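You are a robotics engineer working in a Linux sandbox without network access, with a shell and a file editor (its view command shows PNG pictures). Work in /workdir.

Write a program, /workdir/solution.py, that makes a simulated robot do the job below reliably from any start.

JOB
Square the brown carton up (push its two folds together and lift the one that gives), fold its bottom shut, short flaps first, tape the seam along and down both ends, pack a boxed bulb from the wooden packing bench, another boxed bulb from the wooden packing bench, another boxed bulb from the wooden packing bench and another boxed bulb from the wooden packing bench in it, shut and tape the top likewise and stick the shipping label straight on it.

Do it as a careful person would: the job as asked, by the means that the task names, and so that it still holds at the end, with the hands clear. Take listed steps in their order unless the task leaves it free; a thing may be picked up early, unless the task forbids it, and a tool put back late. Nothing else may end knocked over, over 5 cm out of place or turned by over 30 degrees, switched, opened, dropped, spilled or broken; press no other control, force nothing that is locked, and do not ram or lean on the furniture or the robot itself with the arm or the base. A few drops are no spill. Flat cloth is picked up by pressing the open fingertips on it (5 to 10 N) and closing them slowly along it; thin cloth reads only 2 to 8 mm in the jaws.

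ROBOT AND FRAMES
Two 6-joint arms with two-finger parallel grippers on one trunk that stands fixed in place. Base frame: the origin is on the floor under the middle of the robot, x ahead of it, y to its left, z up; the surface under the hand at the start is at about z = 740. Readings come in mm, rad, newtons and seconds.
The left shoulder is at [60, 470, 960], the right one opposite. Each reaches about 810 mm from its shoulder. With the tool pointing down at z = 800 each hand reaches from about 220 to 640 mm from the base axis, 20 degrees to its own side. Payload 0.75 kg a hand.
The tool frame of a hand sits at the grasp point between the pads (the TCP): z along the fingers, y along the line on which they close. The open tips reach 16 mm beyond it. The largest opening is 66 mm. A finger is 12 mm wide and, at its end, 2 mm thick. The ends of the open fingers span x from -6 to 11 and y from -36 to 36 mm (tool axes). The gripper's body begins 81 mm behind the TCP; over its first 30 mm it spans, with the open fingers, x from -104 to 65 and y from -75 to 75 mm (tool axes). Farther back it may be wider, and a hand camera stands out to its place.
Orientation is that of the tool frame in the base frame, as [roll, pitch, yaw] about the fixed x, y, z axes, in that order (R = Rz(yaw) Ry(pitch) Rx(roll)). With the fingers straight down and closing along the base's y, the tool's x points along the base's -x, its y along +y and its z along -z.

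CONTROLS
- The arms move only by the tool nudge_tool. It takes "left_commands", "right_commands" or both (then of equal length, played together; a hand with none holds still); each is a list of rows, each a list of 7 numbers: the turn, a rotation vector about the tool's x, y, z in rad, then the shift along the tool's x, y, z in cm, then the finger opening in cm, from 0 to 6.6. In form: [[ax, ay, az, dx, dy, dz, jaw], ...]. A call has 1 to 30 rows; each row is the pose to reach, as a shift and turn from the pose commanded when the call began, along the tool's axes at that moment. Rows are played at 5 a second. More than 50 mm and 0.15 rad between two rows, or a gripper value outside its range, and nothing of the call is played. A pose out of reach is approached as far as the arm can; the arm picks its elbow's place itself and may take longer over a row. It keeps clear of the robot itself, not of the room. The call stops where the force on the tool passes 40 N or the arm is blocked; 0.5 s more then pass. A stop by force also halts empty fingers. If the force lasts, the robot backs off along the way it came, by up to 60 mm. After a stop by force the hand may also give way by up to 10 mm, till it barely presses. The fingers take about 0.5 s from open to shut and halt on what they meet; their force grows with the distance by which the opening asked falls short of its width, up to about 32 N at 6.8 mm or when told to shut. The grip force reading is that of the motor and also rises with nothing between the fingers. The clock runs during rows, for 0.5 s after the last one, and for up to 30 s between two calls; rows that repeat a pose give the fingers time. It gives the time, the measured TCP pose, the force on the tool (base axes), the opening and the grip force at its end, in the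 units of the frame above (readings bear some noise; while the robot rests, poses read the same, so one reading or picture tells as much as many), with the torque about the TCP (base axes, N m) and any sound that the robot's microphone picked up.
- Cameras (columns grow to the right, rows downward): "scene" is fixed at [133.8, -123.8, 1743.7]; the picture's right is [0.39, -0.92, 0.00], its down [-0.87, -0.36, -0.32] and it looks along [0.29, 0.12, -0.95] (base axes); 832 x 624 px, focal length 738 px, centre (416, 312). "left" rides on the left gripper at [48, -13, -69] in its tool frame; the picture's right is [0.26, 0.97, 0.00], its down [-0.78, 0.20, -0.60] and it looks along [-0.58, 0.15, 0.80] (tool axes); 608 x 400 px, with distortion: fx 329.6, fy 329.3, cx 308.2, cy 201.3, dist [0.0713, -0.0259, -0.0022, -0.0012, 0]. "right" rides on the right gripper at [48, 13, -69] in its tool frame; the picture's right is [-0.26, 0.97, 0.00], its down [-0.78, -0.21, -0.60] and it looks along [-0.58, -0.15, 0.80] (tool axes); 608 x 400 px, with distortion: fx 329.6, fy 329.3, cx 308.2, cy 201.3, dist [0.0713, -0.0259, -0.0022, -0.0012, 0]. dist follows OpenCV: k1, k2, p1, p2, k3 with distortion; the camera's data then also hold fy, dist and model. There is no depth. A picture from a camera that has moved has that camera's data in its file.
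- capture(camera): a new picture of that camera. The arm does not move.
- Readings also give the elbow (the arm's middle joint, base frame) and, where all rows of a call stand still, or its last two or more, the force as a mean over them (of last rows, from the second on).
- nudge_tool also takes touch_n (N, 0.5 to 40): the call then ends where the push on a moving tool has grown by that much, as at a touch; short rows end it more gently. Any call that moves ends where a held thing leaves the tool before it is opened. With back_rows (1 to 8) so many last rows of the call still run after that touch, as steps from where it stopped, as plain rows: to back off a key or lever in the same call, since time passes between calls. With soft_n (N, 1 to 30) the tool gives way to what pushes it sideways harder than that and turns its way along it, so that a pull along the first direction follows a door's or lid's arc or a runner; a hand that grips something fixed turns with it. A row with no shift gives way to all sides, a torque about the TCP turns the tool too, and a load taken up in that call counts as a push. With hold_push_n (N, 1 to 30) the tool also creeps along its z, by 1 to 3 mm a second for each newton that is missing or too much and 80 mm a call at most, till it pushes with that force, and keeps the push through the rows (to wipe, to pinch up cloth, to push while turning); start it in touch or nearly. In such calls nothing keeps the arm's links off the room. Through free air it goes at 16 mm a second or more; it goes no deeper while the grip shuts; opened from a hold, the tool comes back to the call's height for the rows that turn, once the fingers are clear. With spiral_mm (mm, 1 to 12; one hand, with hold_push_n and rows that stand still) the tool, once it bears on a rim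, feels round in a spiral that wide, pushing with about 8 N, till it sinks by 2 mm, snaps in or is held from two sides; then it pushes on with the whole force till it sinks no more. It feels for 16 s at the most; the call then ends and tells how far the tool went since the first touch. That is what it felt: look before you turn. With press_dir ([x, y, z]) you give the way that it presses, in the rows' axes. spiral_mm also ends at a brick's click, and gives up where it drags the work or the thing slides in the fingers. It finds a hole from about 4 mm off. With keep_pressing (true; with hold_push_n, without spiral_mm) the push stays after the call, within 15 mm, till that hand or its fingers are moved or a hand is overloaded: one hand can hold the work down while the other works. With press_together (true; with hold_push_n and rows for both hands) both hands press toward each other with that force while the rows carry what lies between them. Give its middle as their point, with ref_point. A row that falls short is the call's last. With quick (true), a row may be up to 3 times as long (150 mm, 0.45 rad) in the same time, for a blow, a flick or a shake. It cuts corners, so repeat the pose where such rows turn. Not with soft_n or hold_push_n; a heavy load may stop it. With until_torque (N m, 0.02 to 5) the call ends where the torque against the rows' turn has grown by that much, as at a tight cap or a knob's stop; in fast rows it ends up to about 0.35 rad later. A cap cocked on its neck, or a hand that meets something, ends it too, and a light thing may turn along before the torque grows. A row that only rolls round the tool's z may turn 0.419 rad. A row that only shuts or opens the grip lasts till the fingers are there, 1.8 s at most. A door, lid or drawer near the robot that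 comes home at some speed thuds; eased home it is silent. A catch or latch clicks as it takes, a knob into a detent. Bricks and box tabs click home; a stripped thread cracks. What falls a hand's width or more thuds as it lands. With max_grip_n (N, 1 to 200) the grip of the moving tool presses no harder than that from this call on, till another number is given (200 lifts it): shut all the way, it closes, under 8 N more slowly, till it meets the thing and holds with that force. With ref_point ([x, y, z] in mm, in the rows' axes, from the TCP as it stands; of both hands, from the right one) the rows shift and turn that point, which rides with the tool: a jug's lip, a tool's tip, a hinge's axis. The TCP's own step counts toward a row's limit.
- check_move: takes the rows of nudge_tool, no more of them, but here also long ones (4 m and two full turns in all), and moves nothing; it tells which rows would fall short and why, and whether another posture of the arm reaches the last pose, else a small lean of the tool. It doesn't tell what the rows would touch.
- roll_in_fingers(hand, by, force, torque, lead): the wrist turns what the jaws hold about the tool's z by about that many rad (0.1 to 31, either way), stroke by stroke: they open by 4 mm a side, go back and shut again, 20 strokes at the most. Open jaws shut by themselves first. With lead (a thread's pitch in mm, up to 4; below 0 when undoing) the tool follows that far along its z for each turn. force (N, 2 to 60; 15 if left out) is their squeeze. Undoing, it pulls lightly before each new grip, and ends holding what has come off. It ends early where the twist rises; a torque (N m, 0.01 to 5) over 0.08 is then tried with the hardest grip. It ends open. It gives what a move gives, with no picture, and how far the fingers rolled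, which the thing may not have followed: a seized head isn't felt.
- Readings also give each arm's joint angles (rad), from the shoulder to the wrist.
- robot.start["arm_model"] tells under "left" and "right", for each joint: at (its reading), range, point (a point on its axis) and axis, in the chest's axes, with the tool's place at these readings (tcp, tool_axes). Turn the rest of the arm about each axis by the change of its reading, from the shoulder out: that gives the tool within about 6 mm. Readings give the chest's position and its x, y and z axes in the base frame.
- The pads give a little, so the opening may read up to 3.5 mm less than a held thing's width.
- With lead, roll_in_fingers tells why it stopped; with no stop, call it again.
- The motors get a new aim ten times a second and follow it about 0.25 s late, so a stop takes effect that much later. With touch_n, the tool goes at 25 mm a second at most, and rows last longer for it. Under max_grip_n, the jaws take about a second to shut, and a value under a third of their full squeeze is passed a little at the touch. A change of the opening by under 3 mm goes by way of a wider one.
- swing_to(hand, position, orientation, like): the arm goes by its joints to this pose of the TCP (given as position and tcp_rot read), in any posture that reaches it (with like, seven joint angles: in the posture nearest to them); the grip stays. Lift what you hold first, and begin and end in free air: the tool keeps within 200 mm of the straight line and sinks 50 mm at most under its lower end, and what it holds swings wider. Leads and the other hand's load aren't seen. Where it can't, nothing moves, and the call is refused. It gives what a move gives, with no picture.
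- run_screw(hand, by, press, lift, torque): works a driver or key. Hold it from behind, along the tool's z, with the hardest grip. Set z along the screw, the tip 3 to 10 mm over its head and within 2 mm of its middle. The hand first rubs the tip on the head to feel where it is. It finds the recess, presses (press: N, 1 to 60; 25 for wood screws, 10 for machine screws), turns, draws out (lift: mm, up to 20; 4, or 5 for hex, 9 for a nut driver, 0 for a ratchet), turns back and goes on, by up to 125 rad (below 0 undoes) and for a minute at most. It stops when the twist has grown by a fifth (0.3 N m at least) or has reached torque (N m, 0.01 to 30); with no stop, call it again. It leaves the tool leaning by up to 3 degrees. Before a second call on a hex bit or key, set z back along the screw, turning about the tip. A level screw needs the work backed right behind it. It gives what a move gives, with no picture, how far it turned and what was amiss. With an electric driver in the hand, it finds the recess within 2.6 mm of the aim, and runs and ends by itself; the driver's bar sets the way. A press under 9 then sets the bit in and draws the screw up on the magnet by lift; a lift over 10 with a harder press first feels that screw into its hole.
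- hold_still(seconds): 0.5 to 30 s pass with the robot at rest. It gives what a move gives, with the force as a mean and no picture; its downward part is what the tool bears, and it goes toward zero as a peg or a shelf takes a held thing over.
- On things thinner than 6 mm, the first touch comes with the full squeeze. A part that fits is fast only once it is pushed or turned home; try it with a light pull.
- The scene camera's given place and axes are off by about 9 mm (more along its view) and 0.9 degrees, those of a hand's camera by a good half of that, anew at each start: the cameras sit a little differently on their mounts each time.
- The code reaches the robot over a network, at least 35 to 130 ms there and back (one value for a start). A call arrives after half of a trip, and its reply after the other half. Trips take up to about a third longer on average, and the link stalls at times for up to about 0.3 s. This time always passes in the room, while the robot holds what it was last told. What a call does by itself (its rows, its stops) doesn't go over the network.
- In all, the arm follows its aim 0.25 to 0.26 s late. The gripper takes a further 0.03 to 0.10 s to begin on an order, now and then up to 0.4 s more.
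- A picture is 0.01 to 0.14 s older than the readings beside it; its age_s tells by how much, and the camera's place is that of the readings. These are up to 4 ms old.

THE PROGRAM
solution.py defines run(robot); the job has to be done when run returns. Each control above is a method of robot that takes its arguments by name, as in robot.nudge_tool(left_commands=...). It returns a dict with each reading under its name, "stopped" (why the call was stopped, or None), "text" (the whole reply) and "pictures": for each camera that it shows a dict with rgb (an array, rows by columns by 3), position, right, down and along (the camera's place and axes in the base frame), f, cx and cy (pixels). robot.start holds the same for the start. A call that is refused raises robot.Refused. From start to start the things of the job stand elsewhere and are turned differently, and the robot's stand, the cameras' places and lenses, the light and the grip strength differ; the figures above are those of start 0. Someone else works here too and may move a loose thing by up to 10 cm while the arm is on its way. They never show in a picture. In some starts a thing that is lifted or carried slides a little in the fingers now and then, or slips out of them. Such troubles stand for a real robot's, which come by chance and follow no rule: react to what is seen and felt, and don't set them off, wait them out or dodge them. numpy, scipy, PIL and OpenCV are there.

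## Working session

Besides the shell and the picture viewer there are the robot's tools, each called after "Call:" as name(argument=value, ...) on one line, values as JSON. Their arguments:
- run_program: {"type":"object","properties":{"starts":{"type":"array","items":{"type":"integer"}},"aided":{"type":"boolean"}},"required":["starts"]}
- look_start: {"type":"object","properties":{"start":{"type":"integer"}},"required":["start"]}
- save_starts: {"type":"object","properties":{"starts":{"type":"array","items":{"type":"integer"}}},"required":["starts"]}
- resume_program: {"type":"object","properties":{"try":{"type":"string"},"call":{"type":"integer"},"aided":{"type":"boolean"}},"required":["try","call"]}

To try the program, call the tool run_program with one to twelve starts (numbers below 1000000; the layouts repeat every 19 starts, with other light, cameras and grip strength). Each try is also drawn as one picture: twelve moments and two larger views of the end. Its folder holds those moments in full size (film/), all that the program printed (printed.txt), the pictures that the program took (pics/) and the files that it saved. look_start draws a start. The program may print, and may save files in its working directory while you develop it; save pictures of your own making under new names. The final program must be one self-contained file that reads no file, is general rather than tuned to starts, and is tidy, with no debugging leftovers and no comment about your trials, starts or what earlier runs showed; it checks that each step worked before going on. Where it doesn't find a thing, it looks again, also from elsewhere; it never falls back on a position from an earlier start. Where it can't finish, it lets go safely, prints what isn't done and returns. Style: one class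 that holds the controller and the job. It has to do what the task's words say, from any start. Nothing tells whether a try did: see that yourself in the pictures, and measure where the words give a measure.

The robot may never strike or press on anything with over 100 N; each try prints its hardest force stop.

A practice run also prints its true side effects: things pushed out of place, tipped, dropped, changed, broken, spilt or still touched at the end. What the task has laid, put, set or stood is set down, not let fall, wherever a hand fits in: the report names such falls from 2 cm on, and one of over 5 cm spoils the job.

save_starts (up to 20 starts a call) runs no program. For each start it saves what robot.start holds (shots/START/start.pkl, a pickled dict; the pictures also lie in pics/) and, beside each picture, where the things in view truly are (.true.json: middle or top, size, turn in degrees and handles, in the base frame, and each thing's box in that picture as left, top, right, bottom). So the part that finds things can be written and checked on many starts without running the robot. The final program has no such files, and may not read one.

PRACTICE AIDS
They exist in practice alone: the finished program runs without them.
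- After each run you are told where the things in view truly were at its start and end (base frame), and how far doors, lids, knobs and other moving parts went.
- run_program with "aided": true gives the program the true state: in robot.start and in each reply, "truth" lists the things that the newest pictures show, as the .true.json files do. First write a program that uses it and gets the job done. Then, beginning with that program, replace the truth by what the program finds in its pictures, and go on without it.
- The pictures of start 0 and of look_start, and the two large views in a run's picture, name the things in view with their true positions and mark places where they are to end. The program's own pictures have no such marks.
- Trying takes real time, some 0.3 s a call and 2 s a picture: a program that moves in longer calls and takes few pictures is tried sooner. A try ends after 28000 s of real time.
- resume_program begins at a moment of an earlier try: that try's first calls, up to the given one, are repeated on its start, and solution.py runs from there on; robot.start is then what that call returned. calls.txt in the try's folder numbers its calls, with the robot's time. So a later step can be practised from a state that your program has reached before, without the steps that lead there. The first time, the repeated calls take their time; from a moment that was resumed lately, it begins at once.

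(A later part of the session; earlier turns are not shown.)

```bash
cd /workdir/src; cat c_see.py; cat f_tape.py
```

```text
    # ------------------------------------------------------------------ seeing

    def picture_from(self, camera, data):
        focus, centre = np.float32([data["f"], data.get("fy", data["f"])]), np.float32([data["cx"], data["cy"]]) - 0.5
        lens = np.array([[focus[0], 0, centre[0]], [0, focus[1], centre[1]], [0, 0, 1]])
        rgb, whole = (cv2.undistort(np.asarray(image, np.uint8), lens, np.array(data.get("dist", np.zeros(5)), float))
                      for image in (data["rgb"], np.ones(np.shape(data["rgb"])[:2])))
        picture = SimpleNamespace(camera=camera, rgb=rgb, focus=focus, centre=centre, given=given_pose(data))
        if camera in HANDS:
            angles = solve(camera, picture.given @ inverse(self.on_tool[camera]))
            picture.angles = self.read_angles(camera) if angles is None else angles
        picture.pose = self.camera_pose(picture, self.error[camera])
        if camera == "scene":
            for part in self.arm_parts():
                cv2.fillConvexPoly(whole, cv2.convexHull(np.int32(pixels(picture, place(inverse(picture.pose), part)))), 0)
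        picture.free = (cv2.erode(whole, np.ones((9, 9)), borderValue=0) > 0) & ~self.fingers.get(camera, np.False_)
        return picture

    def arm_parts(self):
        """Points around each link and hand."""
        cube = 32 * np.array(list(product((-1, 1), repeat=3)))
        for hand in HANDS:
            T, joints, _ = forward(hand, self.read_angles(hand) + self.error[hand][:6])
            yield from (np.r_[a + cube, b + cube] for a, b in zip(joints[1:], joints[2:]))
            yield place(T, hand_outline(OPEN))

    def capture(self, camera):
        return self.picture_from(camera, self.robot.capture(camera=camera)["pictures"][camera])

    def look(self, *cameras):
        self.wait(0.5)
        return [develop(self.capture(camera)) for camera in cameras]

    def camera_pose(self, picture, error):
        """Where a picture was taken from, given the errors of the arm's joints and of the mount."""
        mount = pose(error[6:9], from_rotvec(error[9:]))
        if picture.camera not in HANDS:
            return picture.given @ mount
        return forward(picture.camera, picture.angles + error[:6])[0] @ self.on_tool[picture.camera] @ mount

    def search(self, item, pictures, reach, turns, step=4):
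        """Try a thing at every shift and turn; return the best places with their scores, best first."""
        shifts = np.array(list(product(*[np.arange(-far, far + 1, step) for far in reach], [0])))
        moves = np.tile(np.eye(4), (len(shifts), 1, 1))
        moves[:, :3, 3] = shifts
        turned = [item.change + np.radians(angle) * np.eye(len(item.change))[5] for angle in turns]
        scores = np.array([sum(agreement(picture, [outline(item, change)], moves) for picture in pictures)
                           for change in turned])
        peaks = np.argsort(-scores.max(0))[:1000]
        return [(scores[:, k].max(), shifted(pose_of(item, turned[scores[:, k].argmax()]), shifts[k])) for k in peaks]

    def align(self, picture, things, far):
        """Turn the pose of a picture, by up to far, till it shows the things where they are."""
        outlines = [outline(item) for item in things]
        for tilt, roll in ((np.arange(-far, far + 0.1, 0.5), np.arange(-far, far + 0.1, 1.5)), (np.arange(-0.8, 0.9, 0.2),) * 2):
            turns = np.tile(np.eye(4), (len(tilt) ** 2 * len(roll), 1, 1))
            turns[:, :3, :3] = Rotation.from_rotvec(list(product(tilt, tilt, roll)), degrees=True).as_matrix()
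            best = np.argmax(agreement(picture, outlines, picture.pose @ turns @ inverse(picture.pose)))
            picture.pose = picture.pose @ inverse(turns[best])

    def adjust(self, things, pictures, widths=(8, 6, 4, 3, 2, 2), calibrate=False):
        """Move the things and the pictures' poses till the edges fit, and with calibrate the errors too.

        Each thing is told how many of its points the pictures can show, and what share of them fits.
        """
        states = [item.change for item in things] + [self.error[camera] for camera in CAMERAS]
        spreads = [item.spread for item in things] + [ERROR_SPREAD[camera] * calibrate for camera in CAMERAS]
        spread = np.concatenate(spreads + [POSE_SLACK] * len(pictures))
        starts = np.cumsum([0] + [len(state) for state in states] + [6] * len(pictures))
        columns = [slice(a, b) for a, b in zip(starts, starts[1:])]
        for width in widths:
            shapes = [outline(item)[0] for item in things]
            slopes = [np.array([outline(item, item.change + 1e-4 * step)[0] - quads for step in np.eye(len(item.change))])
                      .reshape(len(item.change), -1, 3) / 1e-4 for item, quads in zip(things, shapes)]
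            prior = np.concatenate(states) / np.maximum(np.concatenate(spreads), 1e-9) * (np.concatenate(spreads) > 0)
            sums = squares(np.eye(len(prior), len(spread)), -prior, np.ones(len(prior)))
            tally = np.zeros((len(things), 2))
            for picture, own in zip(pictures, columns[len(states):]):
                for k, quads in enumerate(shapes):
                    (first, second, share), points, across = in_view(picture, quads, np.vstack(shapes), 8)
                    seen = place(inverse(picture.pose), points)
                    free = read(picture, picture.free, pixels(picture, seen))
                    if not free.any():
                        continue
                    miss, clear = nearest_edges(picture, pixels(picture, seen), across, width)
                    tally[k] += free.sum(), (free & (clear > 0.1) & (np.abs(miss) < 1.6)).sum()
                    pull = np.c_[across * picture.focus, -(across * picture.focus * seen[:, :2]).sum(1) / seen[:, 2]]
                    pull /= seen[:, 2:]
                    motion = slopes[k][:, first] * (1 - share) + slopes[k][:, second] * share
                    row = np.zeros((len(points), len(spread)))
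                    row[:, columns[k]] = (motion * (pull @ picture.pose[:3, :3].T)).sum(2).T
                    row[:, own] = -np.c_[pull, np.cross(seen, pull)]
                    weight = free * np.sqrt(clear / (1 + (miss / max(width / 3, 1)) ** 2)) / EDGE_NOISE
                    sums += squares(row * spread, miss, weight)
                error = self.error[picture.camera]
                gaps = np.array([gap_between(picture.pose, self.camera_pose(picture, error + step))
                                 for step in np.r_[np.zeros((1, 12)), 1e-4 * np.eye(12)]])
                row = np.zeros((6, len(spread)))
                row[:, own] = np.eye(6)
                row[:, columns[len(things) + CAMERAS.index(picture.camera)]] = (gaps[0] - gaps[1:]).T / 1e-4
                weight = 1 / POSE_SLACK / np.sqrt(1 + calibrate * ((gaps[0] / POSE_SLACK) ** 2).sum() / 25)
                sums += squares(row * spread, gaps[0], weight)
            step = np.linalg.solve(sums[:, :-1], sums[:, -1]) * spread
            for state, own in zip(states, columns):
                state += step[own]
            for picture, own in zip(pictures, columns[len(states):]):
                picture.pose = picture.pose @ pose(step[own][:3], from_rotvec(step[own][3:]))
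        for item, (count, hits) in zip(things, tally):
            item.count, item.fit = count, hits / max(count, 1)

    def find_bulbs(self, pictures, count, standing=False):
        """The places on the bench that look most like a boxed bulb that lies, or else stands on end."""
        places = self.search(bulb_thing(pose([430, 150, BENCH + BULB[2]])), pictures, (200, 300), range(0, 180, 8))
        if standing:
            places += self.search(bulb_thing(pose([430, 150, BENCH + BULB[0]], turn(Y, 90))), pictures, (200, 300), range(0, 90, 9))
        bulbs = []
        for score, T in sorted(places, key=lambda scored: -scored[0]):
            ends = place(T, [-30 * X, 0 * X, 30 * X])
            if len(bulbs) < count and all(clearance(ends, [(bulb.guess, BULB)]) > 16 for bulb in bulbs):
                bulbs.append(bulb_thing(T))
        return bulbs

    def best_place(self, shape, middle, pictures, reach, turns):
        return thing(shape, self.search(thing(shape, pose(middle)), pictures, reach, turns)[0][1])

    def calibrate(self, scene, close):
        """Fit the arms' and the cameras' errors to the survey's pictures; return the things in them."""
        for hand in HANDS:
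            brightest = np.max([picture.rgb.max(2) for picture in close if picture.camera == hand], axis=0)
            self.fingers[hand] = cv2.dilate((brightest < 110).astype(np.uint8), np.ones((9, 9))) > 0
        for picture in scene + close:
            picture.free &= ~self.fingers.get(picture.camera, np.False_)
            develop(picture)
        things = [self.best_place(blank_shape, (410, -230, BENCH), scene, (120, 200), np.arange(-36, 37, 1.5)),
                  self.best_place(label_shape, (620, 150, BENCH + FEEDER), scene, (140, 200), range(-45, 46, 5)),
                  *self.find_bulbs(scene, 4)]
        self.adjust(things, scene, (4, 3, 2))
        for picture in close:
            self.align(picture, things, 7.5)
        self.adjust(things, scene + close, (6, 6, 6, 6, 5, 4, 3, 3), calibrate=True)
        for picture in scene + close:
            picture.pose = self.camera_pose(picture, self.error[picture.camera])
            self.align(picture, things, 1.5)
        things[2:] = [self.best_place(bench_shape, (265, 400, BENCH), scene + close, (80, 140), np.arange(-2, 2.1, 0.5)),
                      *self.find_bulbs(scene[:1] + close[::2], 4)]
        self.adjust(things, scene + close, (6, 5, 4, 4, 3, 3, 3, 3, 2, 2, 2, 2), calibrate=True)
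        return things

    def survey(self):
        """Calibrate the arms and the cameras on the things on the bench, and note where those lie."""
        for hand in HANDS:
            self.synchronise(hand)
        self.park()
        scene, close = [self.capture("scene")], []
        for hand in HANDS:
            for q in SURVEY:
                self.swing({hand: forward(hand, q)[0]}, OPEN)
                self.wait(0.5)
                close.append(self.capture(hand))
            scene.append(self.capture("scene"))
            self.park(hand)
        things = self.calibrate(scene, close)
        for hand in HANDS:
            self.synchronise(hand)
        if things[0].fit < 0.75 or things[1].fit < 0.6:
            self.error, self.fingers = {c: np.zeros(12) for c in CAMERAS}, {}
            raise Mishap("the pictures do not agree")
        self.blank, self.label, corner, *bulbs = map(pose_of, things)
        self.near_edge, self.left_end = corner[:2, 3]
        self.bulbs = dict(enumerate(sorted(bulbs, key=lambda T: -T[1, 3])))

    def scan(self, item, pictures, index, values):
        """Set one of a thing's further measures to the value that suits the pictures best."""
        changes = np.tile(item.change, (len(values), 1))
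        changes[:, 6 + index] = values - item.more[index]
        scores = [sum(agreement(picture, [outline(item, change)], np.eye(4)[None])[0] for picture in pictures)
                  for change in changes]
        item.change = changes[np.argmax(scores - 0.08 * np.abs(changes[:, 6 + index]))]

    def likeliest(self, item, pictures):
        """A thing's place near where it is expected, or farther off if it shows much better there."""
        near = self.search(item, pictures, (20, 20), range(-6, 7, 2))[0]
        far = self.search(item, pictures, (120, 120), range(-39, 40, 3))[0]
        return far[1] if far[0] > max(1.2 * near[0] + 6, 28) else near[1]

    def locate(self, item, pictures):
        """Fit a thing to pictures from some way off."""
        item.guess = self.likeliest(item, pictures)
        for index in np.flatnonzero(item.spread[6:] > 10):
            self.scan(item, pictures, index, np.arange(max(item.more[index] - 60, -45), 91, 3))
        self.adjust([item], pictures, (5, 4, 3, 3, 2, 2))
        return item

    def confirm(self, item, hand, turns=range(-6, 7, 2)):
        """Just before a hand takes hold, fit a thing once more from close by; return its pose."""
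        picture, = self.look(hand)
        fitted = [thing(item.shape, self.search(item, [picture], (far, far), turns, 1.5)[0][1], item.spread) for far in (6, 15, 27)]
        for each in fitted:
            self.adjust([each], [picture], (5, 4, 3, 3, 2))
        best = max(fitted, key=lambda each: each.fit - apart(item.guess, each.guess)[0] / 400)
        if best.fit < 0.66 or colour_share(picture, best) < 0.72 or apart(item.guess, best.guess)[0] > 20:
            raise Mishap("it is not where it was")
        return pose_of(best)

    def unmoved(self):
        """Make sure that the carton has not been moved while the hands were on their way."""
        item = self.carton_thing()
        if apart(self.likeliest(item, self.look("scene")), item.guess)[0] > 14:
            raise Mishap("the carton is not where it was")

    def watch(self, target, hands=HANDS, attempt=0):
        """Draw the hands back to either side, their cameras on the target; elsewhere for later attempts."""
        eyes = {h: np.r_[target[:2] + [-50 - 25 * attempt, (370 - 45 * attempt) * SIDE[h]], 1100 + 20 * attempt] for h in hands}
        self.swing({h: viewpoint(h, np.clip(eye, [200, -620, 0], [430, 620, 2000]), target) for h, eye in eyes.items()}, OPEN)
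        return self.look(*hands, "scene")

    def find(self, items, hands=HANDS):
        """Look for a thing that is in one of several states, the likeliest first; later on, far and wide."""
        for attempt in range(3):
            pictures = self.watch(items[0].guess[:3, 3], hands, attempt)
            guesses = [self.search(item, pictures, (180, 240), range(-88, 89, 4), 6)[0][1] if attempt == 1 else item.guess
                       for item in items]
            fitted = [self.locate(thing(item.shape, T, item.spread, item.more), pictures) for item, T in zip(items, guesses)]
            best = max(fitted, key=lambda item: item.fit + 0.03 * (item is fitted[0]))
            if best.fit > 0.6:
                self.pictures = pictures
                return best
        raise Mishap("it is not to be seen")

    def carton_thing(self):
        """The carton as it should be now. Only a standing carton's upper flaps are in doubt."""
        if self.folds is None:
            return thing(blank_shape, self.blank)
        standing = self.carton[2, 2] > 0.5
        flaps = [25 * (standing and angle < 90) for angle in self.folds[2:]]
        return thing(carton_shape, self.carton, (*FLAT, 4 * (self.folds[1] < 90 and min(self.folds[2:]) < 90), 0, *flaps), self.folds)

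    def find_carton(self, *earlier):
        """Find the carton as it should be now, or else in one of its earlier states."""
        found = self.find([self.carton_thing(), *earlier], ["right"] if self.has_label else HANDS)
        if found.shape is blank_shape:
            self.blank, self.folds = pose_of(found), None
        else:
            self.carton, self.folds = pose_of(found), found.more + found.change[6:]
            self.folds[2:] = 90 if min(self.folds[2:4]) > 72 else np.minimum(self.folds[2:], 89)

    def look_for_bulbs(self):
        """Find anew all the bulbs that are not packed yet."""
        pictures = self.watch(np.array([400, 150, BENCH]), ["left"]) + self.watch(np.array([400, 280, BENCH]), ["left"], 2)[:1]
        found = self.find_bulbs(pictures, len(self.bulbs), standing=True)
        self.adjust(found, pictures)
        for index in sorted(self.bulbs, key=lambda k: min(apart(self.bulbs[k], bulb.guess)[0] for bulb in found)):
            nearest = np.argmin([apart(self.bulbs[index], bulb.guess)[0] for bulb in found])
            self.bulbs[index] = pose_of(found.pop(nearest))

    def find_gun(self):
        """Find the tape gun on the right half of the bench, lying on either face or else standing on edge."""
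        def best(height, R):
            gun = gun_thing(pose([540, -560, BENCH + height], R))
            gun.guess = self.search(gun, pictures[-2:], (320, 290), range(0, 360, 4), 5)[0][1]
            self.adjust([gun], pictures)
            gun.tint = colour_share(pictures[-1], gun)
            return gun

        pictures = []
        for eye in ((320, -500, 1100), (410, -600, 1080), (250, -620, 1050)):
            self.swing({"right": viewpoint("right", np.array(eye), np.array([450, -530, BENCH]))}, OPEN)
            pictures += self.look("right")
            for side in (0, 180):
                gun = best(29, turn(X, side))
                if gun.fit > 0.65 and gun.count > 60 and gun.tint > 0.7:
                    return pose_of(gun)
        pictures.reverse()
        gun = max((best(height, turn(X, 90) @ turn(Z, angle)) for angle, height in GUN_ON_EDGE), key=lambda gun: gun.fit + gun.tint)
        if gun.fit < 0.3 or gun.tint < 0.8:
            raise Mishap("the tape gun is not to be seen")
        return pose_of(gun)

    def measure_gun(self):
        """See with the left camera how the gun sits in the right hand's fingers; tell if that worked."""
        picture, = self.look("left")
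        hangs, slides, below = np.arange(20, 121), np.arange(-76, 31, 2), -10 - place(self.held, 9 * Z)[2]
        scores = np.array([agreement(picture, [outline(thing(gun_shape, T))], np.array([pose(-by * T[:3, 0]) for by in slides]))
                           for T in (self.tool("right") @ inverse(gun_grasp(hang, 0, below)) for hang in hangs)])
        row, column = np.unravel_index(scores.argmax(), scores.shape)
        gun = thing(held_gun_shape, self.tool("right"), (4, 4, 4, 0, 0, 0, 20, 4, 1.5), (hangs[row], -2, below))
        gun.change[7] = slides[column] + 2
        self.adjust([gun], [picture], (8, 6, 5, 4, 3, 3, 2, 2))
        if gun.fit > 0.62:
            self.held = gun_grasp(*gun.more + gun.change[6:])
            self.handle_seen = self.see_handle()
        return gun.fit > 0.62

    def see_handle(self):
        return self.look("right")[0].layers[RED] > 0

    def gun_has_slid(self):
        """Whether the right camera shows the gun's handle elsewhere than when it was measured."""
        now, then = self.see_handle(), self.handle_seen
        return then is None or (now & then).sum() < 0.7 * (now | then).sum()

    def tape_shows(self):
        """Whether the newest pictures show tape along the seam and down both ends."""
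        end = HALF[1] + CARD
        quads = outline(self.carton_thing())[0]
        for y, z in ((-end, TOP - 30), (-90, TOP + 1), (0, TOP + 1), (90, TOP + 1), (end, TOP - 30)):
            points = place(self.carton, [[x, y, z] for x in (-8, 8, -50, 50)])
            tints = []
            for picture in self.pictures:
                at = pixels(picture, place(inverse(picture.pose), points))
                if (read(picture, picture.free, at) & unhidden(points, picture.pose[:3, 3], quads)).all():
                    red, green, _ = read(picture, picture.tone, at).T + 1
                    tints.append(min((green / red)[:2]) / min((green / red)[2:]))
            if tints and min(tints) > 0.955:
                return False
        return True
    # ------------------------------------------------------------------ the tape gun

    def gun_arc(self, lying):
        """Tool poses that raise the lying gun's handle about its nose, lift it off and draw it near.

        The nose is first dragged nearer where the arm would not reach, and the hand is twisted a
        little against the handle where the wrist would be at its stop.
        """
        overturned = lying[2, 2] < 0
        nose, grip = pose([ROLLER_RADIUS, 0, 29 if overturned else -29]), place(self.held, 9 * Z)
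        for drag in range(0, 181, 30):
            guns = [lying @ pose(-drag * X * (angle != 0)) @ nose @ pose(R=turn(Y, angle)) @ inverse(nose)
                    for angle in np.linspace(0, self.hang() - 180 * overturned, 8)]
            points = [place(gun, grip) + 9 * Z for gun in guns]
            points += [points[-1] + 28 * Z, [self.near_edge + 175, min(points[-1][1], -560), points[-1][2] + 30]]
            for twist in sorted(range(-14, 15), key=abs):
                R = (lying @ gun_grasp(180 * overturned))[:3, :3] @ turn(Z, twist)
                arc = [pose(p, R) for p in points]
                angles = [solve("right", T, 0.07) for T in arc]
                if all(q is not None and q[2] > 0.75 for q in angles) and np.ptp([q[5] for q in angles]) < 1:
                    return arc
        raise Mishap("the tape gun is out of reach")

    def tip_gun_over(self, gun):
        """Push a gun that stands on edge over onto its plate."""
        def beside(by, up):
            return tips_at([*place(gun, [-115, 60, by])[:2], BENCH + up], DOWN)

        self.swing({"right": beside(50, 260)}, 0)
        self.move("right", beside(50, 95), beside(-40, 95), beside(-40, 260), speed=60)

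    def take_gun(self, gun):
        """Take the gun by its handle and raise it. It is carried low, in case it slips."""
        if abs(gun[2, 2]) < 0.5:
            self.tip_gun_over(gun)
            raise Mishap("the tape gun stood on edge")
        self.held = gun_grasp(GUN_HANG) if gun[2, 2] > 0 else gun_grasp(180 - GUN_HANG, 0, -11)
        self.swing({"right": shifted(self.gun_arc(gun)[0] @ pose(R=turn(Y, 25)), 130 * Z)}, OPEN)
        gun = self.confirm(gun_thing(gun, np.divide(KNOWN, 3)), "right", [0])
        arc = self.gun_arc(gun)
        self.move("right", goal(shifted(arc[0], 90 * Z), jaw=50), arc[0], speed=80)
        if not 14 < self.grip("right", 0, LOOSE_GRIP) < 28:
            raise Mishap("the tape gun is not in the fingers")
        if self.gun_home is None:
            self.gun_home = gun
        self.load["right"], self.handle_seen = (GUN_WEIGHT / 2, np.zeros(3)), None
        self.move("right", *arc[1:-2], speed=80)
        self.grip("right", 0, FIRM_GRIP)
        self.load["right"] = GUN_WEIGHT, place(inverse(self.held), GUN_MASS_CENTRE)
        self.move("right", *arc[-2:], speed=100)

    def hang(self):
        return np.degrees(np.arctan2(self.held[0, 2], -self.held[2, 2]))

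    def beside_carton(self):
        """Where the hanging gun has room to turn."""
        return pose([self.near_edge + 195, -550, BENCH + 50], self.upright_gun(0, 0, 90)[:3, :3])

    def settle_gun(self, room=0):
        """Show the gun to the left camera; let it swivel by its weight till it hangs as the wrist needs."""
        shown = pose([self.near_edge + 190, -520, BENCH + 50 + room], aim(turn(Z, -25) @ -X, -Z))
        self.swing({"right": shown @ gun_grasp(GUN_HANG)}, pace=0.7)
        for attempt in range(6):
            eye = np.array([230, -170, 1130]) + attempt % 2 * np.array([-20, -20, 20])
            self.swing({"left": viewpoint("left", eye, place(shown, [-130, 50, 0]))}, OPEN)
            if self.measure_gun():
                if 63 < self.hang() < 77:
                    return
                self.swing({"right": shown @ gun_grasp(70 + np.sign(70 - self.hang()) * (14 + 3 * attempt))}, pace=0.7)
                self.grip("right", 0, LOOSE_GRIP)
                self.grip("right", 0, FIRM_GRIP)
                self.swing({"right": shown @ gun_grasp(GUN_HANG)}, pace=0.7)
        raise Mishap("the tape gun hangs askew in the fingers")

    def fetch_gun(self):
        """Take up the gun ready for taping. One that has fallen over or slid in the fingers is laid down first."""
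        for attempt in range(3):
            self.take_gun(self.find_gun())
            self.settle_gun()
            along, _, across = place(self.held, 9 * Z)
            if abs(along + 218) < 25 and across < -6:
                return self.swing({"right": self.beside_carton() @ self.held}, pace=0.7)
            self.put_gun_back()
        raise Mishap("the tape gun does not sit in the fingers")

    def upright_gun(self, y, z, lean):
        """The gun with its roller at (y, z) in the carton's middle plane and its handle raised by lean."""
        return self.carton @ pose([-3, y, z], aim(-X, -Y * cos(lean) - Z * sin(lean)))

    def roller(self, y, z, lean, force=(0, 0), play=0):
        """The goal that has the roller at (y, z) in the carton's middle plane, pushing with force.

        A push turns the handle to one end of its play (-1 or 1), so the hand turns ahead by as much.
        """
        gun = self.upright_gun(y, z, lean)
        T, wrench, jaw = goal(gun @ self.held, self.carton[:3, 1:3] @ force, point=gun[:3, 3])
        return pose(T[:3, 3], turn(gun[:3, 2], HANDLE_PLAY * play) @ T[:3, :3]), wrench, jaw

    def on_top(self, x, y, heading, camera, up=0, force=0):
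        """The goal of the left hand with its open fingertips on the shut flaps."""
        back = cos(heading) * X + sin(heading) * Y
        R = aim(-back * cos(37) - Z * sin(37), camera * Z)
        return goal(self.carton @ tips_at([x, y, TOP + 3 + up], R), -force * Z, OPEN)

    def hold_flaps(self):
        """Press both long flaps down with the left hand's open fingertips astride the seam."""
        self.swing({"left": self.on_top(0, 70, 90, -1, 150)[0]}, OPEN)
        self.unmoved()
        self.move("left", self.on_top(0, 70, 90, -1, 70), speed=120)
        self.press_down("left", partial(self.on_top, 0, 70, 90, -1), HOLD_PRESS)
        if self.miss("left")[2] > 12:
            raise Mishap("the flaps do not shut")
        self.folds[2:] = 90

    def run_tape(self):
        """Roll one strip up the far end, along the seam and down the near end."""
        end, low, r = HALF[1] + CARD / 2, TOP - TAPE_LEG, ROLLER_RADIUS
        on_far, on_top, on_near = ((WALL_PRESS, 0), -1), ((0, -TOP_PRESS), -1), ((-WALL_PRESS, 0), 1)

        def roll(*waypoints, speed=25, spin=0.15):
            self.move("right", *[self.roller(*waypoint) for waypoint in waypoints], speed=speed, spin=spin)

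        def feel(*waypoint):
            """Press the roller on, and go by where it truly meets the carton from here on."""
            y, z, lean, (sideways, _), _ = waypoint
            for attempt in range(2):
                roll(waypoint, speed=15)
                wanted = place(self.carton, [0, y, z])
                miss = (place(self.tool("right") @ inverse(self.aimed("right")), wanted) - wanted) @ self.carton[:3, :3]
                miss = np.clip(miss[1] if sideways else miss[2] + GIVE, -7 + 2 * attempt, 7 - 2 * attempt)
                if sideways:
                    self.carton = self.carton @ pose(miss * Y)
                else:
                    self.held = pose(-miss / sin(lean) * X) @ self.held
                if abs(miss) < 2.5:
                    return

        roll((-end - 40, TOP - 15, 90), speed=120)
        roll((-end - 25, low, 92), speed=70)
        if self.gun_has_slid():
            self.move("right", shifted(self.beside_carton() @ self.held, 70 * Z), speed=120)
            raise Mishap("the tape gun has slid in the fingers")
        roll((-end - r, low, 92))
        feel(-end - r, low, 92, *on_far)
        roll((-end - r, TOP - 14, 90, *on_far), (-end - r, TOP - 2, 80, *on_far))
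        roll((-end - r + 2, TOP + 8, 76, (4.5, -0.5), -1), (-end - 3, TOP + r + 2, 74, (1, -1), -1),
             (-end + 8, TOP + r + 1, 74, (1, -2), -1), speed=10)
        roll((-end + 9, TOP + r, 74, *on_top), (-end + 15, TOP + r, 64, *on_top), speed=10)
        roll((-70, TOP + r, 64, *on_top), speed=35)
        self.move("left", self.on_top(0, 70, 90, -1), self.on_top(0, 80, 90, -1, 75), speed=60)
        self.swing({"left": self.on_top(68, 92, 35, 1, 65)[0]})
        self.move("left", self.on_top(56, 74, 35, 1, 15), speed=80)
        self.press_down("left", partial(self.on_top, 56, 74, 35, 1), HOLD_PRESS + 3)
        feel(-65, TOP + r, 64, *on_top)
        roll((end - 15, TOP + r, 64, *on_top), speed=35)
        roll((end, TOP + r, 64, *on_top), (end + 6, TOP + r - 2, 64, (0, -4), -1), speed=8)
        roll((end + r + 3, TOP + 2, 63, (0, 0), -1), (end + r + 5, TOP - 6, 56, (0, 0), 0.3), speed=30, spin=0.25)
        roll((end + r + 1, TOP - 15, 54, (-1, 0), 0.5), (end + r, TOP - 20, 52, *on_near), speed=12)
        feel(end + r, TOP - 22, 50, *on_near)
        roll((end + r, TOP - 30, 43, *on_near), (end + r, low, 40, *on_near))
        roll((end + r, low, 60, (-4.5, 0), 1), spin=0.2)
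        roll((end + r + 12, low, 62), (end + r + 10, TOP + r + 12, 76), speed=50, spin=0.3)
        self.move("left", self.on_top(56, 74, 35, 1), self.on_top(56, 74, 35, 1, 60), speed=60)
        self.park("left")
        roll((-end - 35, TOP + r + 20, 76), speed=150)
        self.move("right", self.beside_carton() @ self.held)

    def put_gun_back(self):
        """Set the gun's nose down where it lay, then lower the handle about it."""
        if self.gun_has_slid():
            self.settle_gun(70)
        arc = self.gun_arc(self.gun_home)
        self.swing({"right": arc[-1]}, pace=0.7)
        self.move("right", arc[-2], speed=100)
        self.move("right", arc[-3], speed=50)
        self.grip("right", 0, LOOSE_GRIP)
        self.load["right"] = GUN_WEIGHT / 2, np.zeros(3)
        self.move("right", *arc[-4::-1], speed=70)
        self.load["right"] = None
        self.grip("right", 50)
        self.move("right", shifted(arc[0], 130 * Z), speed=100)

    def tidy_gun(self):
        """See that the gun lies where it was taken from, and else lay it there again."""
        gun = self.find_gun()
        if np.greater(apart(*(T @ pose([-142, 51, 0]) for T in (gun, self.gun_home))), (35, 0.35)).any():
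            self.take_gun(gun)
            self.settle_gun()
            self.put_gun_back()
            raise Mishap("the tape gun was not in its place")

    def tape(self):
        self.fetch_gun()
        self.hold_flaps()
        self.run_tape()
        self.put_gun_back()
```

```bash
cd /workdir/src; cat d_job.py
```

```text
    # ------------------------------------------------------------------ places on the bench

    def park(self, *hands):
        self.swing({h: pose([300, 420 * SIDE[h], 1000], DOWN) for h in hands or HANDS})

    def work_spot(self, height):
        """Where both hands reach all round the carton."""
        return flat(max(378, self.near_edge + 128), min(15, self.left_end - 352), BENCH + height, 0)

    def station(self, height):
        """Where the gun can reach down both ends of the carton."""
        return flat(0.55 * self.near_edge + 247, -215, BENCH + height, 46)

    # ------------------------------------------------------------------ the bulbs

    def around_bulb(self, index):
        """What a hand has to keep clear of at a bulb: the label's feeder, the carton and the other bulbs."""
        boxes = [(self.label @ pose([8, 0, -38]), [66, 60, 38])]
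        if self.folds is not None:
            boxes.append((self.carton, HALF + FLAP * Z))
        return boxes + [(bulb, BULB) for k, bulb in self.bulbs.items() if k != index]

    def plan_bulb_grasp(self, index, leans):
        """The plainest way in reach to take a bulb: the tool's pose, its hold, and the jaw.

        A hand that is twisted or tilted a little against the bulb turns it into line as it shuts.
        """
        ways = []
        hands = [(61, 0, 0), *product([OPEN], (0, 12, -12), (0, 14, -14))]
        sides = [turn(X, 90 * k) for k in range(4)] if on_end(self.bulbs[index]) else [np.eye(3), turn(Z, 180)]
        for (lean, back), side, (jaw, twist, tilt) in product(leans, sides, hands):
            hold = bulb_grasp(lean, back)
            grasp = self.bulbs[index] @ pose(R=side) @ pose(hold[2, 3] * Z, turn(Z, twist) @ turn(X, tilt))
            grasp = grasp @ shifted(hold, -hold[2, 3] * Z)
            angles = [solve("left", shifted(grasp, up * Z), 0.08) for up in (0, 75)]
            if all(q is not None and q[4] > 0.25 for q in angles):
                room = clearance(place(grasp, hand_outline(jaw)), self.around_bulb(index))
                cost = lean + 2 * abs(twist) + 2 * abs(tilt) + 5 * grasp[:2, 0].sum() - 6 * min(room, 9) - jaw
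                ways.append((cost, grasp, hold, jaw))
        if not ways:
            raise Mishap("a bulb is out of reach")
        return min(ways, key=lambda way: way[0])[1:]

    def pick_bulb(self, index, leans):
        grasp, hold, jaw = self.plan_bulb_grasp(index, leans)
        self.swing({"left": shifted(grasp, 75 * Z)}, OPEN)
        seen = self.confirm(bulb_thing(self.bulbs[index], KNOWN), "left")
        grasp, self.bulbs[index] = seen @ inverse(self.bulbs[index]) @ grasp, seen
        self.move("left", goal(shifted(grasp, 45 * Z), jaw=jaw), speed=90)
        self.move("left", grasp, speed=90, touch_n=18)
        self.grip("left", 0, 8)
        self.check_bulb()
        self.taken_from = grasp
        self.move("left", shifted(grasp, 75 * Z), speed=120)
        return hold

    def check_bulb(self):
        if not 42 < self.opening("left") < 56:
            raise Mishap("the bulb is not in the fingers")

    def release_bulb(self, jaw):
        self.check_bulb()
        if self.miss("left")[2] > 14:
            raise Mishap("something is under the bulb")
        self.grip("left", jaw)
        self.taken_from = None

    def set_down(self, grasp):
        self.swing({"left": shifted(grasp, 75 * Z)})
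        self.move("left", shifted(grasp, 12 * Z), speed=120)
        self.move("left", grasp, speed=30)
        self.release_bulb(62)
        self.move("left", shifted(grasp, 75 * Z))

    def set_aside(self, index):
        """Lay a bulb in a row at the bench's left end, out of the carton's way."""
        room = list(product(range(-52, 53, 26), range(-42, 43, 21), [0]))
        slots = [flat(max(275, self.near_edge + 36) + 73 * k, min(380, self.left_end - 52), BENCH + BULB[2], 90)
                 for k in range(4)]
        free = [slot for slot in slots if clearance(place(slot, room), self.around_bulb(index)) > 0]
        if not free:
            raise Mishap("there is no room for a bulb")
        leans = [(lean, back) for lean in range(0, 36, 7) for back in (lean / 2, 22)]
        hold = self.pick_bulb(index, [(44, 26), (50, 26)] if on_end(self.bulbs[index]) else leans)
        self.set_down(free[0] @ pose(R=turn(Z, 180)) @ hold)
        self.bulbs[index] = free[0]
        self.bulbs[index] = self.confirm(bulb_thing(free[0], KNOWN), "left")

    def clear_bulb(self, index):
        if self.again:
            self.look_for_bulbs()
        self.set_aside(index)

    def pack_bulb(self, index, end, side):
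        """Set a bulb down in one quarter of the carton, the hand tilted to stay between the flaps."""
        if self.again:
            self.look_for_bulbs()
            if on_end(self.bulbs[index]) or self.bulbs[index][1, 3] < self.left_end - 130:
                self.set_aside(index)
        tilt = 15
        hold = self.pick_bulb(index, [(20 if end < 0 else 0, 8)])
        rest = FLOOR + BULB[2] * (cos(tilt) + sin(tilt))

        def inside(y, z, lean=0):
            R = turn(X, -lean) @ turn(Y, -side * tilt) @ turn(Z, end * 90)
            return self.carton @ pose([side * 32, y, z], R) @ hold

        way = [inside(50, 195, 15), inside(end * 54, 85), inside(end * 54, rest + 12)]
        self.move("left", shifted(self.aimed("left"), 150 * Z))
        self.swing({"left": way[0]})
        self.unmoved()
        self.move("left", *way[1:], speed=80)
        self.move("left", inside(end * 54, rest - 1), speed=30)
        self.release_bulb(OPEN)
        del self.bulbs[index]
        self.move("left", *way[::-1], speed=100)
        self.move("left", shifted(way[0], 150 * Y))

    # ------------------------------------------------------------------ squaring the carton up

    def on_fold(self, hand, blank, gap=0, force=0, up=0):
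        """The goal of a hand whose shut fingertips stand on the bench against its fold of the blank."""
        side = SIDE[hand]
        lean = 42 if hand == "left" else -12
        R = aim([0, -sin(lean), -cos(lean)], -X)
        return goal(blank @ tips_at([0, side * (203.5 + gap), 1 + up], R), -side * force * blank[:3, 1], 0)

    def blank_spot(self):
        """Where both hands reach the folds of the blank, and its flaps stay short of the label."""
        label = place(self.label, sheet(-LABEL[0], 0, -LABEL[1], LABEL[1]))[:, 0].min()
        return flat(min(max(385, self.near_edge + 140), label - 158), min(-110, self.left_end - 470), BENCH, 0)

    def drag_blank(self):
        """Slide the blank into the clear under the right hand's fingertips."""
        def pressing(blank, up=0, force=0):
            return goal(blank @ tips_at([0, 0, 11 + up], DOWN), -force * Z, OPEN)

        self.swing({"right": pressing(self.blank, 70)[0]}, OPEN)
        self.unmoved()
        self.move("right", pressing(self.blank, 14), speed=100)
        self.move("right", pressing(self.blank), pressing(self.blank, force=12), speed=30)
        self.blank = self.blank_spot()
        self.move("right", pressing(self.blank, force=12), speed=60, spin=0.2)
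        self.move("right", pressing(self.blank), pressing(self.blank, 70), speed=80)

    def square(self):
        """Take the blank between its folds, set it straight, and raise it to a tube.

        The squeeze only opens it if the left fingertip meets its fold right between the two layers.
        """
        lying, blank = self.blank, self.blank_spot()

        def folds(blank, gap=0, force=0, up=0):
            return lambda h: self.on_fold(h, blank, gap, force, up)

        def raised(angle, force, inward=0):
            """The right hand's goal at the fold that swings up about the lower layer's crease."""
            R = turn(Y, -np.interp(angle, [30, 85], [0, 28])) @ turn(X, np.interp(angle, [20, 85], [12, -18])) @ DOWN
            fold = np.array([0, inward - 40 - 160 * cos(angle), 7 + 160 * sin(angle)])
            return goal(blank @ pose(fold - R @ [0, 7, 4], R), force, 0)

        def across(angle, force):
            force = force * unit([0, 240 + 160 * cos(angle), -160 * sin(angle)])
            return {"left": self.on_fold("left", blank, 0, force[1], bench + np.interp(angle, [12, 24], [1.3, -0.5])),
                    "right": raised(angle, force - Z, np.interp(angle, [25, 50], [spare, 0]))}

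        self.swing({h: folds(lying, 16, up=90)(h)[0] for h in HANDS}, 0)
        self.unmoved()
        self.together(folds(lying, 16, up=12), speed=100)
        self.together(folds(lying, 14), folds(lying, -2), folds(lying, -2, 4), speed=25)
        self.together(folds(blank, -2, 4), speed=60, spin=0.15)
        spare = 4 + self.miss("right")[1] - self.miss("left")[1]
        self.together(folds(blank, 7, up=2), folds(blank, 7, up=-2.5), speed=20)
        bench = self.miss("left")[2] - 2.5
        self.together(folds(blank, 7, up=bench + 1.3), speed=20)
        self.doubts = [thing(blank_shape, blank)]
        self.carton, self.folds = blank @ pose([0, 80, HALF[0] + 2], turn(Y, -90)), np.array([4.0, 0, 0, 0, 0, 0])
        self.follow([across(*stage) for stage in ((2.5, 0), (2.5, 6), (9, 8), (11, 24), (17, 14), (28, 8))], speed=20)
        if self.miss("left")[1] - self.miss("right")[1] > 6:
            self.follow([across(angle, 6) for angle in (20, 10, 3)], speed=40)
            raise Mishap("the blank does not open")
        self.follow([across(angle, 9) for angle in range(40, 91, 10)], speed=45)
        self.follow([{"left": self.on_fold("left", blank, up=bench), "right": raised(92, [0, 4, -10])}])
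        self.move("left", self.on_fold("left", blank, 30, up=10), self.on_fold("left", blank, 100, up=130), speed=90)
        self.move("right", *[raised(angle, [0, 3, np.interp(angle, [90, 130], [-10, -6])])
                             for angle in range(100, 131, 10)], speed=50)
        self.wait(3)
        self.move("right", *[raised(angle, [0, 0, -2]) for angle in range(120, 69, -10)], speed=60)
        self.move("right", shifted(self.aimed("right"), [0, -60, 50]))

    # ------------------------------------------------------------------ moving the carton

    def on_end_wall(self, hand, carton, hold, pitch, gap, force):
        """The goal of a hand whose open fingertips press on its end wall of the carton."""
        spot, lean, camera = hold
        out = SIDE[hand] * Y
        R = aim(-out * cos(pitch) - lean * sin(pitch), camera * lean)
        point = spot + out * (HALF[1] + CARD / 2 + 6 * sin(pitch) + gap)
        return goal(carton @ tips_at(point, R), carton[:3, :3] @ -out * force, OPEN)

    def carry(self, path, hold, pitches):
        """Clamp the carton between the hands by its end walls and take it along a path of poses.

        Each hand takes the first of the pitches, a pair for the start and the end, that it can reach with.
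        """
        def holding(hand, pair, stop, gap=0, force=0, up=0):
            return self.on_end_wall(hand, shifted(path[stop], up * Z), hold, np.linspace(*pair, len(path))[stop], gap, force)

        def hands(*stage, **more):
            return lambda h: holding(h, chosen[h], *stage, **more)

        stages = [(0, 35, 0, 70), *[(stop, 0) for stop in range(len(path))], (-1, 35, 0, 70)]
        chosen = {h: max(pitches, key=lambda pair: all(solve(h, holding(h, pair, *stage)[0], 0.1) is not None for stage in stages))
                  for h in HANDS}
        self.swing({h: hands(0, 35, up=70)(h)[0] for h in HANDS}, jaw=OPEN)
        self.unmoved()
        self.together(hands(0, 20))
        self.together(hands(0, 2), hands(0, 0, SQUEEZE), speed=40)
        self.carton = path[-1]
        self.together(*[hands(stop, 0, SQUEEZE) for stop in range(1, len(path) - 1)], speed=100, spin=0.45)
        self.together(hands(-1, 0, SQUEEZE, -2), hands(-1, 0, 0, -1), hands(-1, 15), speed=30)
        self.together(hands(-1, 20), hands(-1, 35, up=70))

    def carton_level(self):
        """How the carton is turned, leaving aside its yaw."""
        return turn(Z, -yaw_of(self.carton)) @ self.carton[:3, :3]

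    def shift_carton(self, to):
        start, up = self.carton, self.carton_level()[2]
        path = [shifted(blend(start, to, t), 14 * Z) for t in np.linspace(0, 1, 5)]
        self.carry([start, *path, to], (32 * up, up, -1), [(62, 62), (50, 62), (40, 62), (30, 62)])

    def roll_carton(self, below, above):
        """Give the carton a quarter turn away from the robot, in the air, and take it to the work spot.

        below and above tell how far it extends from its middle along its own z.
        """
        start, level = self.carton, self.carton_level()
        corners = np.array([[x, 0, z] for x in (-HALF[0] - 2, HALF[0] + 2) for z in (-below, above)])
        end = turned = self.work_spot(0) @ pose(R=turn(Y, 90) @ level)
        spot, lean, pitches = 21 * unit(Z - X), unit(Z - X), [(32, 48), (24, 48), (16, 48)]
        if below == above:
            # An untaped tube would shear shut unless both fingertips of a hand lie across its wall.
            spot, lean, pitches = 25 * Z, -X, [(20, 20), (12, 20), (28, 20)]
            turned = shifted(end, min(self.blank_spot()[0, 3] - end[0, 3], 0) * X)

        def standing(carton, room):
            return shifted(carton, (BENCH + room - place(carton, corners)[:, 2].min()) * Z)

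        path = [start, *[standing(blend(start, turned, t), 18) for t in np.linspace(0, 1, 10)], standing(end, 18), standing(end, 0)]
        self.carry(path, (level.T @ spot, level.T @ lean, 1), pitches)

    # ------------------------------------------------------------------ the flaps

    def at_rim(self, hand, tip, far, roll=0, pitch=25, push=(0, 0, 0), jaw=OPEN):
        """The goal with one fingertip at tip (x, outward, above the short flaps' crease).

        The other finger lies on the carton's far (1) or near (-1) side of it, or rolled over it.
        """
        along = np.array([0, -SIDE[hand] * cos(pitch), -sin(pitch)])
        Q = turn(along, far * SIDE[hand] * roll)
        middle = np.array([tip[0], SIDE[hand] * tip[1], tip[2] + HALF[2] - 4]) + Q @ X * far * jaw / 2
        return goal(self.carton @ tips_at(middle, Q @ aim(along, Z)), self.carton[:3, :3] @ push, jaw)

    def crease_flap(self, far):
        """Hold both short flaps down with one finger each and wrap a long flap over with the others."""
        def both(tip, roll=0, down=0, jaw=OPEN):
            return {h: self.at_rim(h, tip, far, roll, push=(0, 0, -down), jaw=jaw) for h in HANDS}

        def folding(angle):
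            r = np.interp(angle, [30, 110], [62, 38])
            tip = far * 48, HALF[1] - r * sin(angle) + 4 * cos(angle), r * cos(angle) + 3 * sin(angle)
            return both(tip, down=np.interp(angle, [60, 110], [0, 4]))

        def wrapping(roll, jaw=OPEN):
            return both((far * (42 - roll / 5), 82, 8 * sin(roll) - 10), roll, 4, jaw)

        self.swing({h: g[0] for h, g in both((far * 48, 185, 85)).items()}, OPEN)
        self.unmoved()
        if far < 0:
            self.follow([both((far * 48, 145, 55))])
            self.follow([folding(angle) for angle in range(0, 111, 10)], speed=60)
        else:
            self.follow([both((far * 48, 170, 55)), both((far * 48, 82, 30)), both((far * 46, 82, -8), down=4)], speed=80)
        self.follow([wrapping(25), wrapping(50)], spin=0.5)
        self.play([wrapping(min(54 + 4.2 * k, 92), 61 - 5 * (k // 2)) for k in range(18)], max_grip_n=12)
        self.wait(5)
        self.play([wrapping(92, jaw) for jaw in np.repeat((30, 42, 54, OPEN), 2)], max_grip_n=200)
        self.follow([both((far * 22, 86, 24), 92), both((far * 22, 175, 36), 92), both((far * 22, 190, 70), 45)], speed=100)
        self.folds[[2 + (far > 0), 4, 5]] = 36, 75, 75

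    def press_flaps(self):
        """Press both long flaps flat for a while, so that they stay well over."""
        def pressing(hand, angle):
            far, r = -SIDE[hand], np.interp(angle, [30, 90], [62, 50])
            tip = far * (82 - r * sin(angle) + 3 * cos(angle)), 4, 4 + r * cos(angle) + 2 * sin(angle)
            force = np.interp(angle, [30, 60, 80, 90], [0, 5, 6, 10])
            return self.at_rim(hand, tip, far, pitch=45, push=-force * np.array([far * cos(angle), 0, sin(angle)]))

        def over(x, y):
            return lambda h: self.at_rim(h, (-SIDE[h] * x, y, 110), -SIDE[h], pitch=45)

        self.swing({h: over(75, 150)(h)[0] for h in HANDS}, OPEN)
        self.unmoved()
        self.together(over(75, 4), lambda h: pressing(h, 10))
        self.follow([{h: pressing(h, angle) for h in HANDS} for angle in range(20, 91, 10)], speed=50)
        self.wait(5)
        self.together(lambda h: pressing(h, 60), over(55, 10), over(55, 150), speed=120)
        self.folds[2:4] = 50

    def spread_flaps(self):
        """Bend the long flaps outward, so that the hand fits in between them."""
        def inside(x, z, out=0, force=0):
            def make(hand):
                side = SIDE[hand]
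                R = aim([0, -side * cos(50), -sin(50)], -Z)
                return goal(self.carton @ tips_at([side * x, side * out, z], R), self.carton[:3, 0] * side * force, 0)
            return make

        self.swing({h: inside(55, 175, 120)(h)[0] for h in HANDS}, 0)
        self.unmoved()
        self.together(inside(55, 165), inside(55, 120))
        self.together(*[inside(HALF[0] + 62 * sin(angle) - 5 * cos(angle), HALF[2] + 62 * cos(angle) + 3 * sin(angle),
                               force=angle / 30) for angle in range(0, 56, 11)], speed=50)
        self.wait(3)
        self.together(inside(95, 122), inside(70, 170), inside(60, 180, 120), speed=100)
        self.folds[2:4] = -20
```

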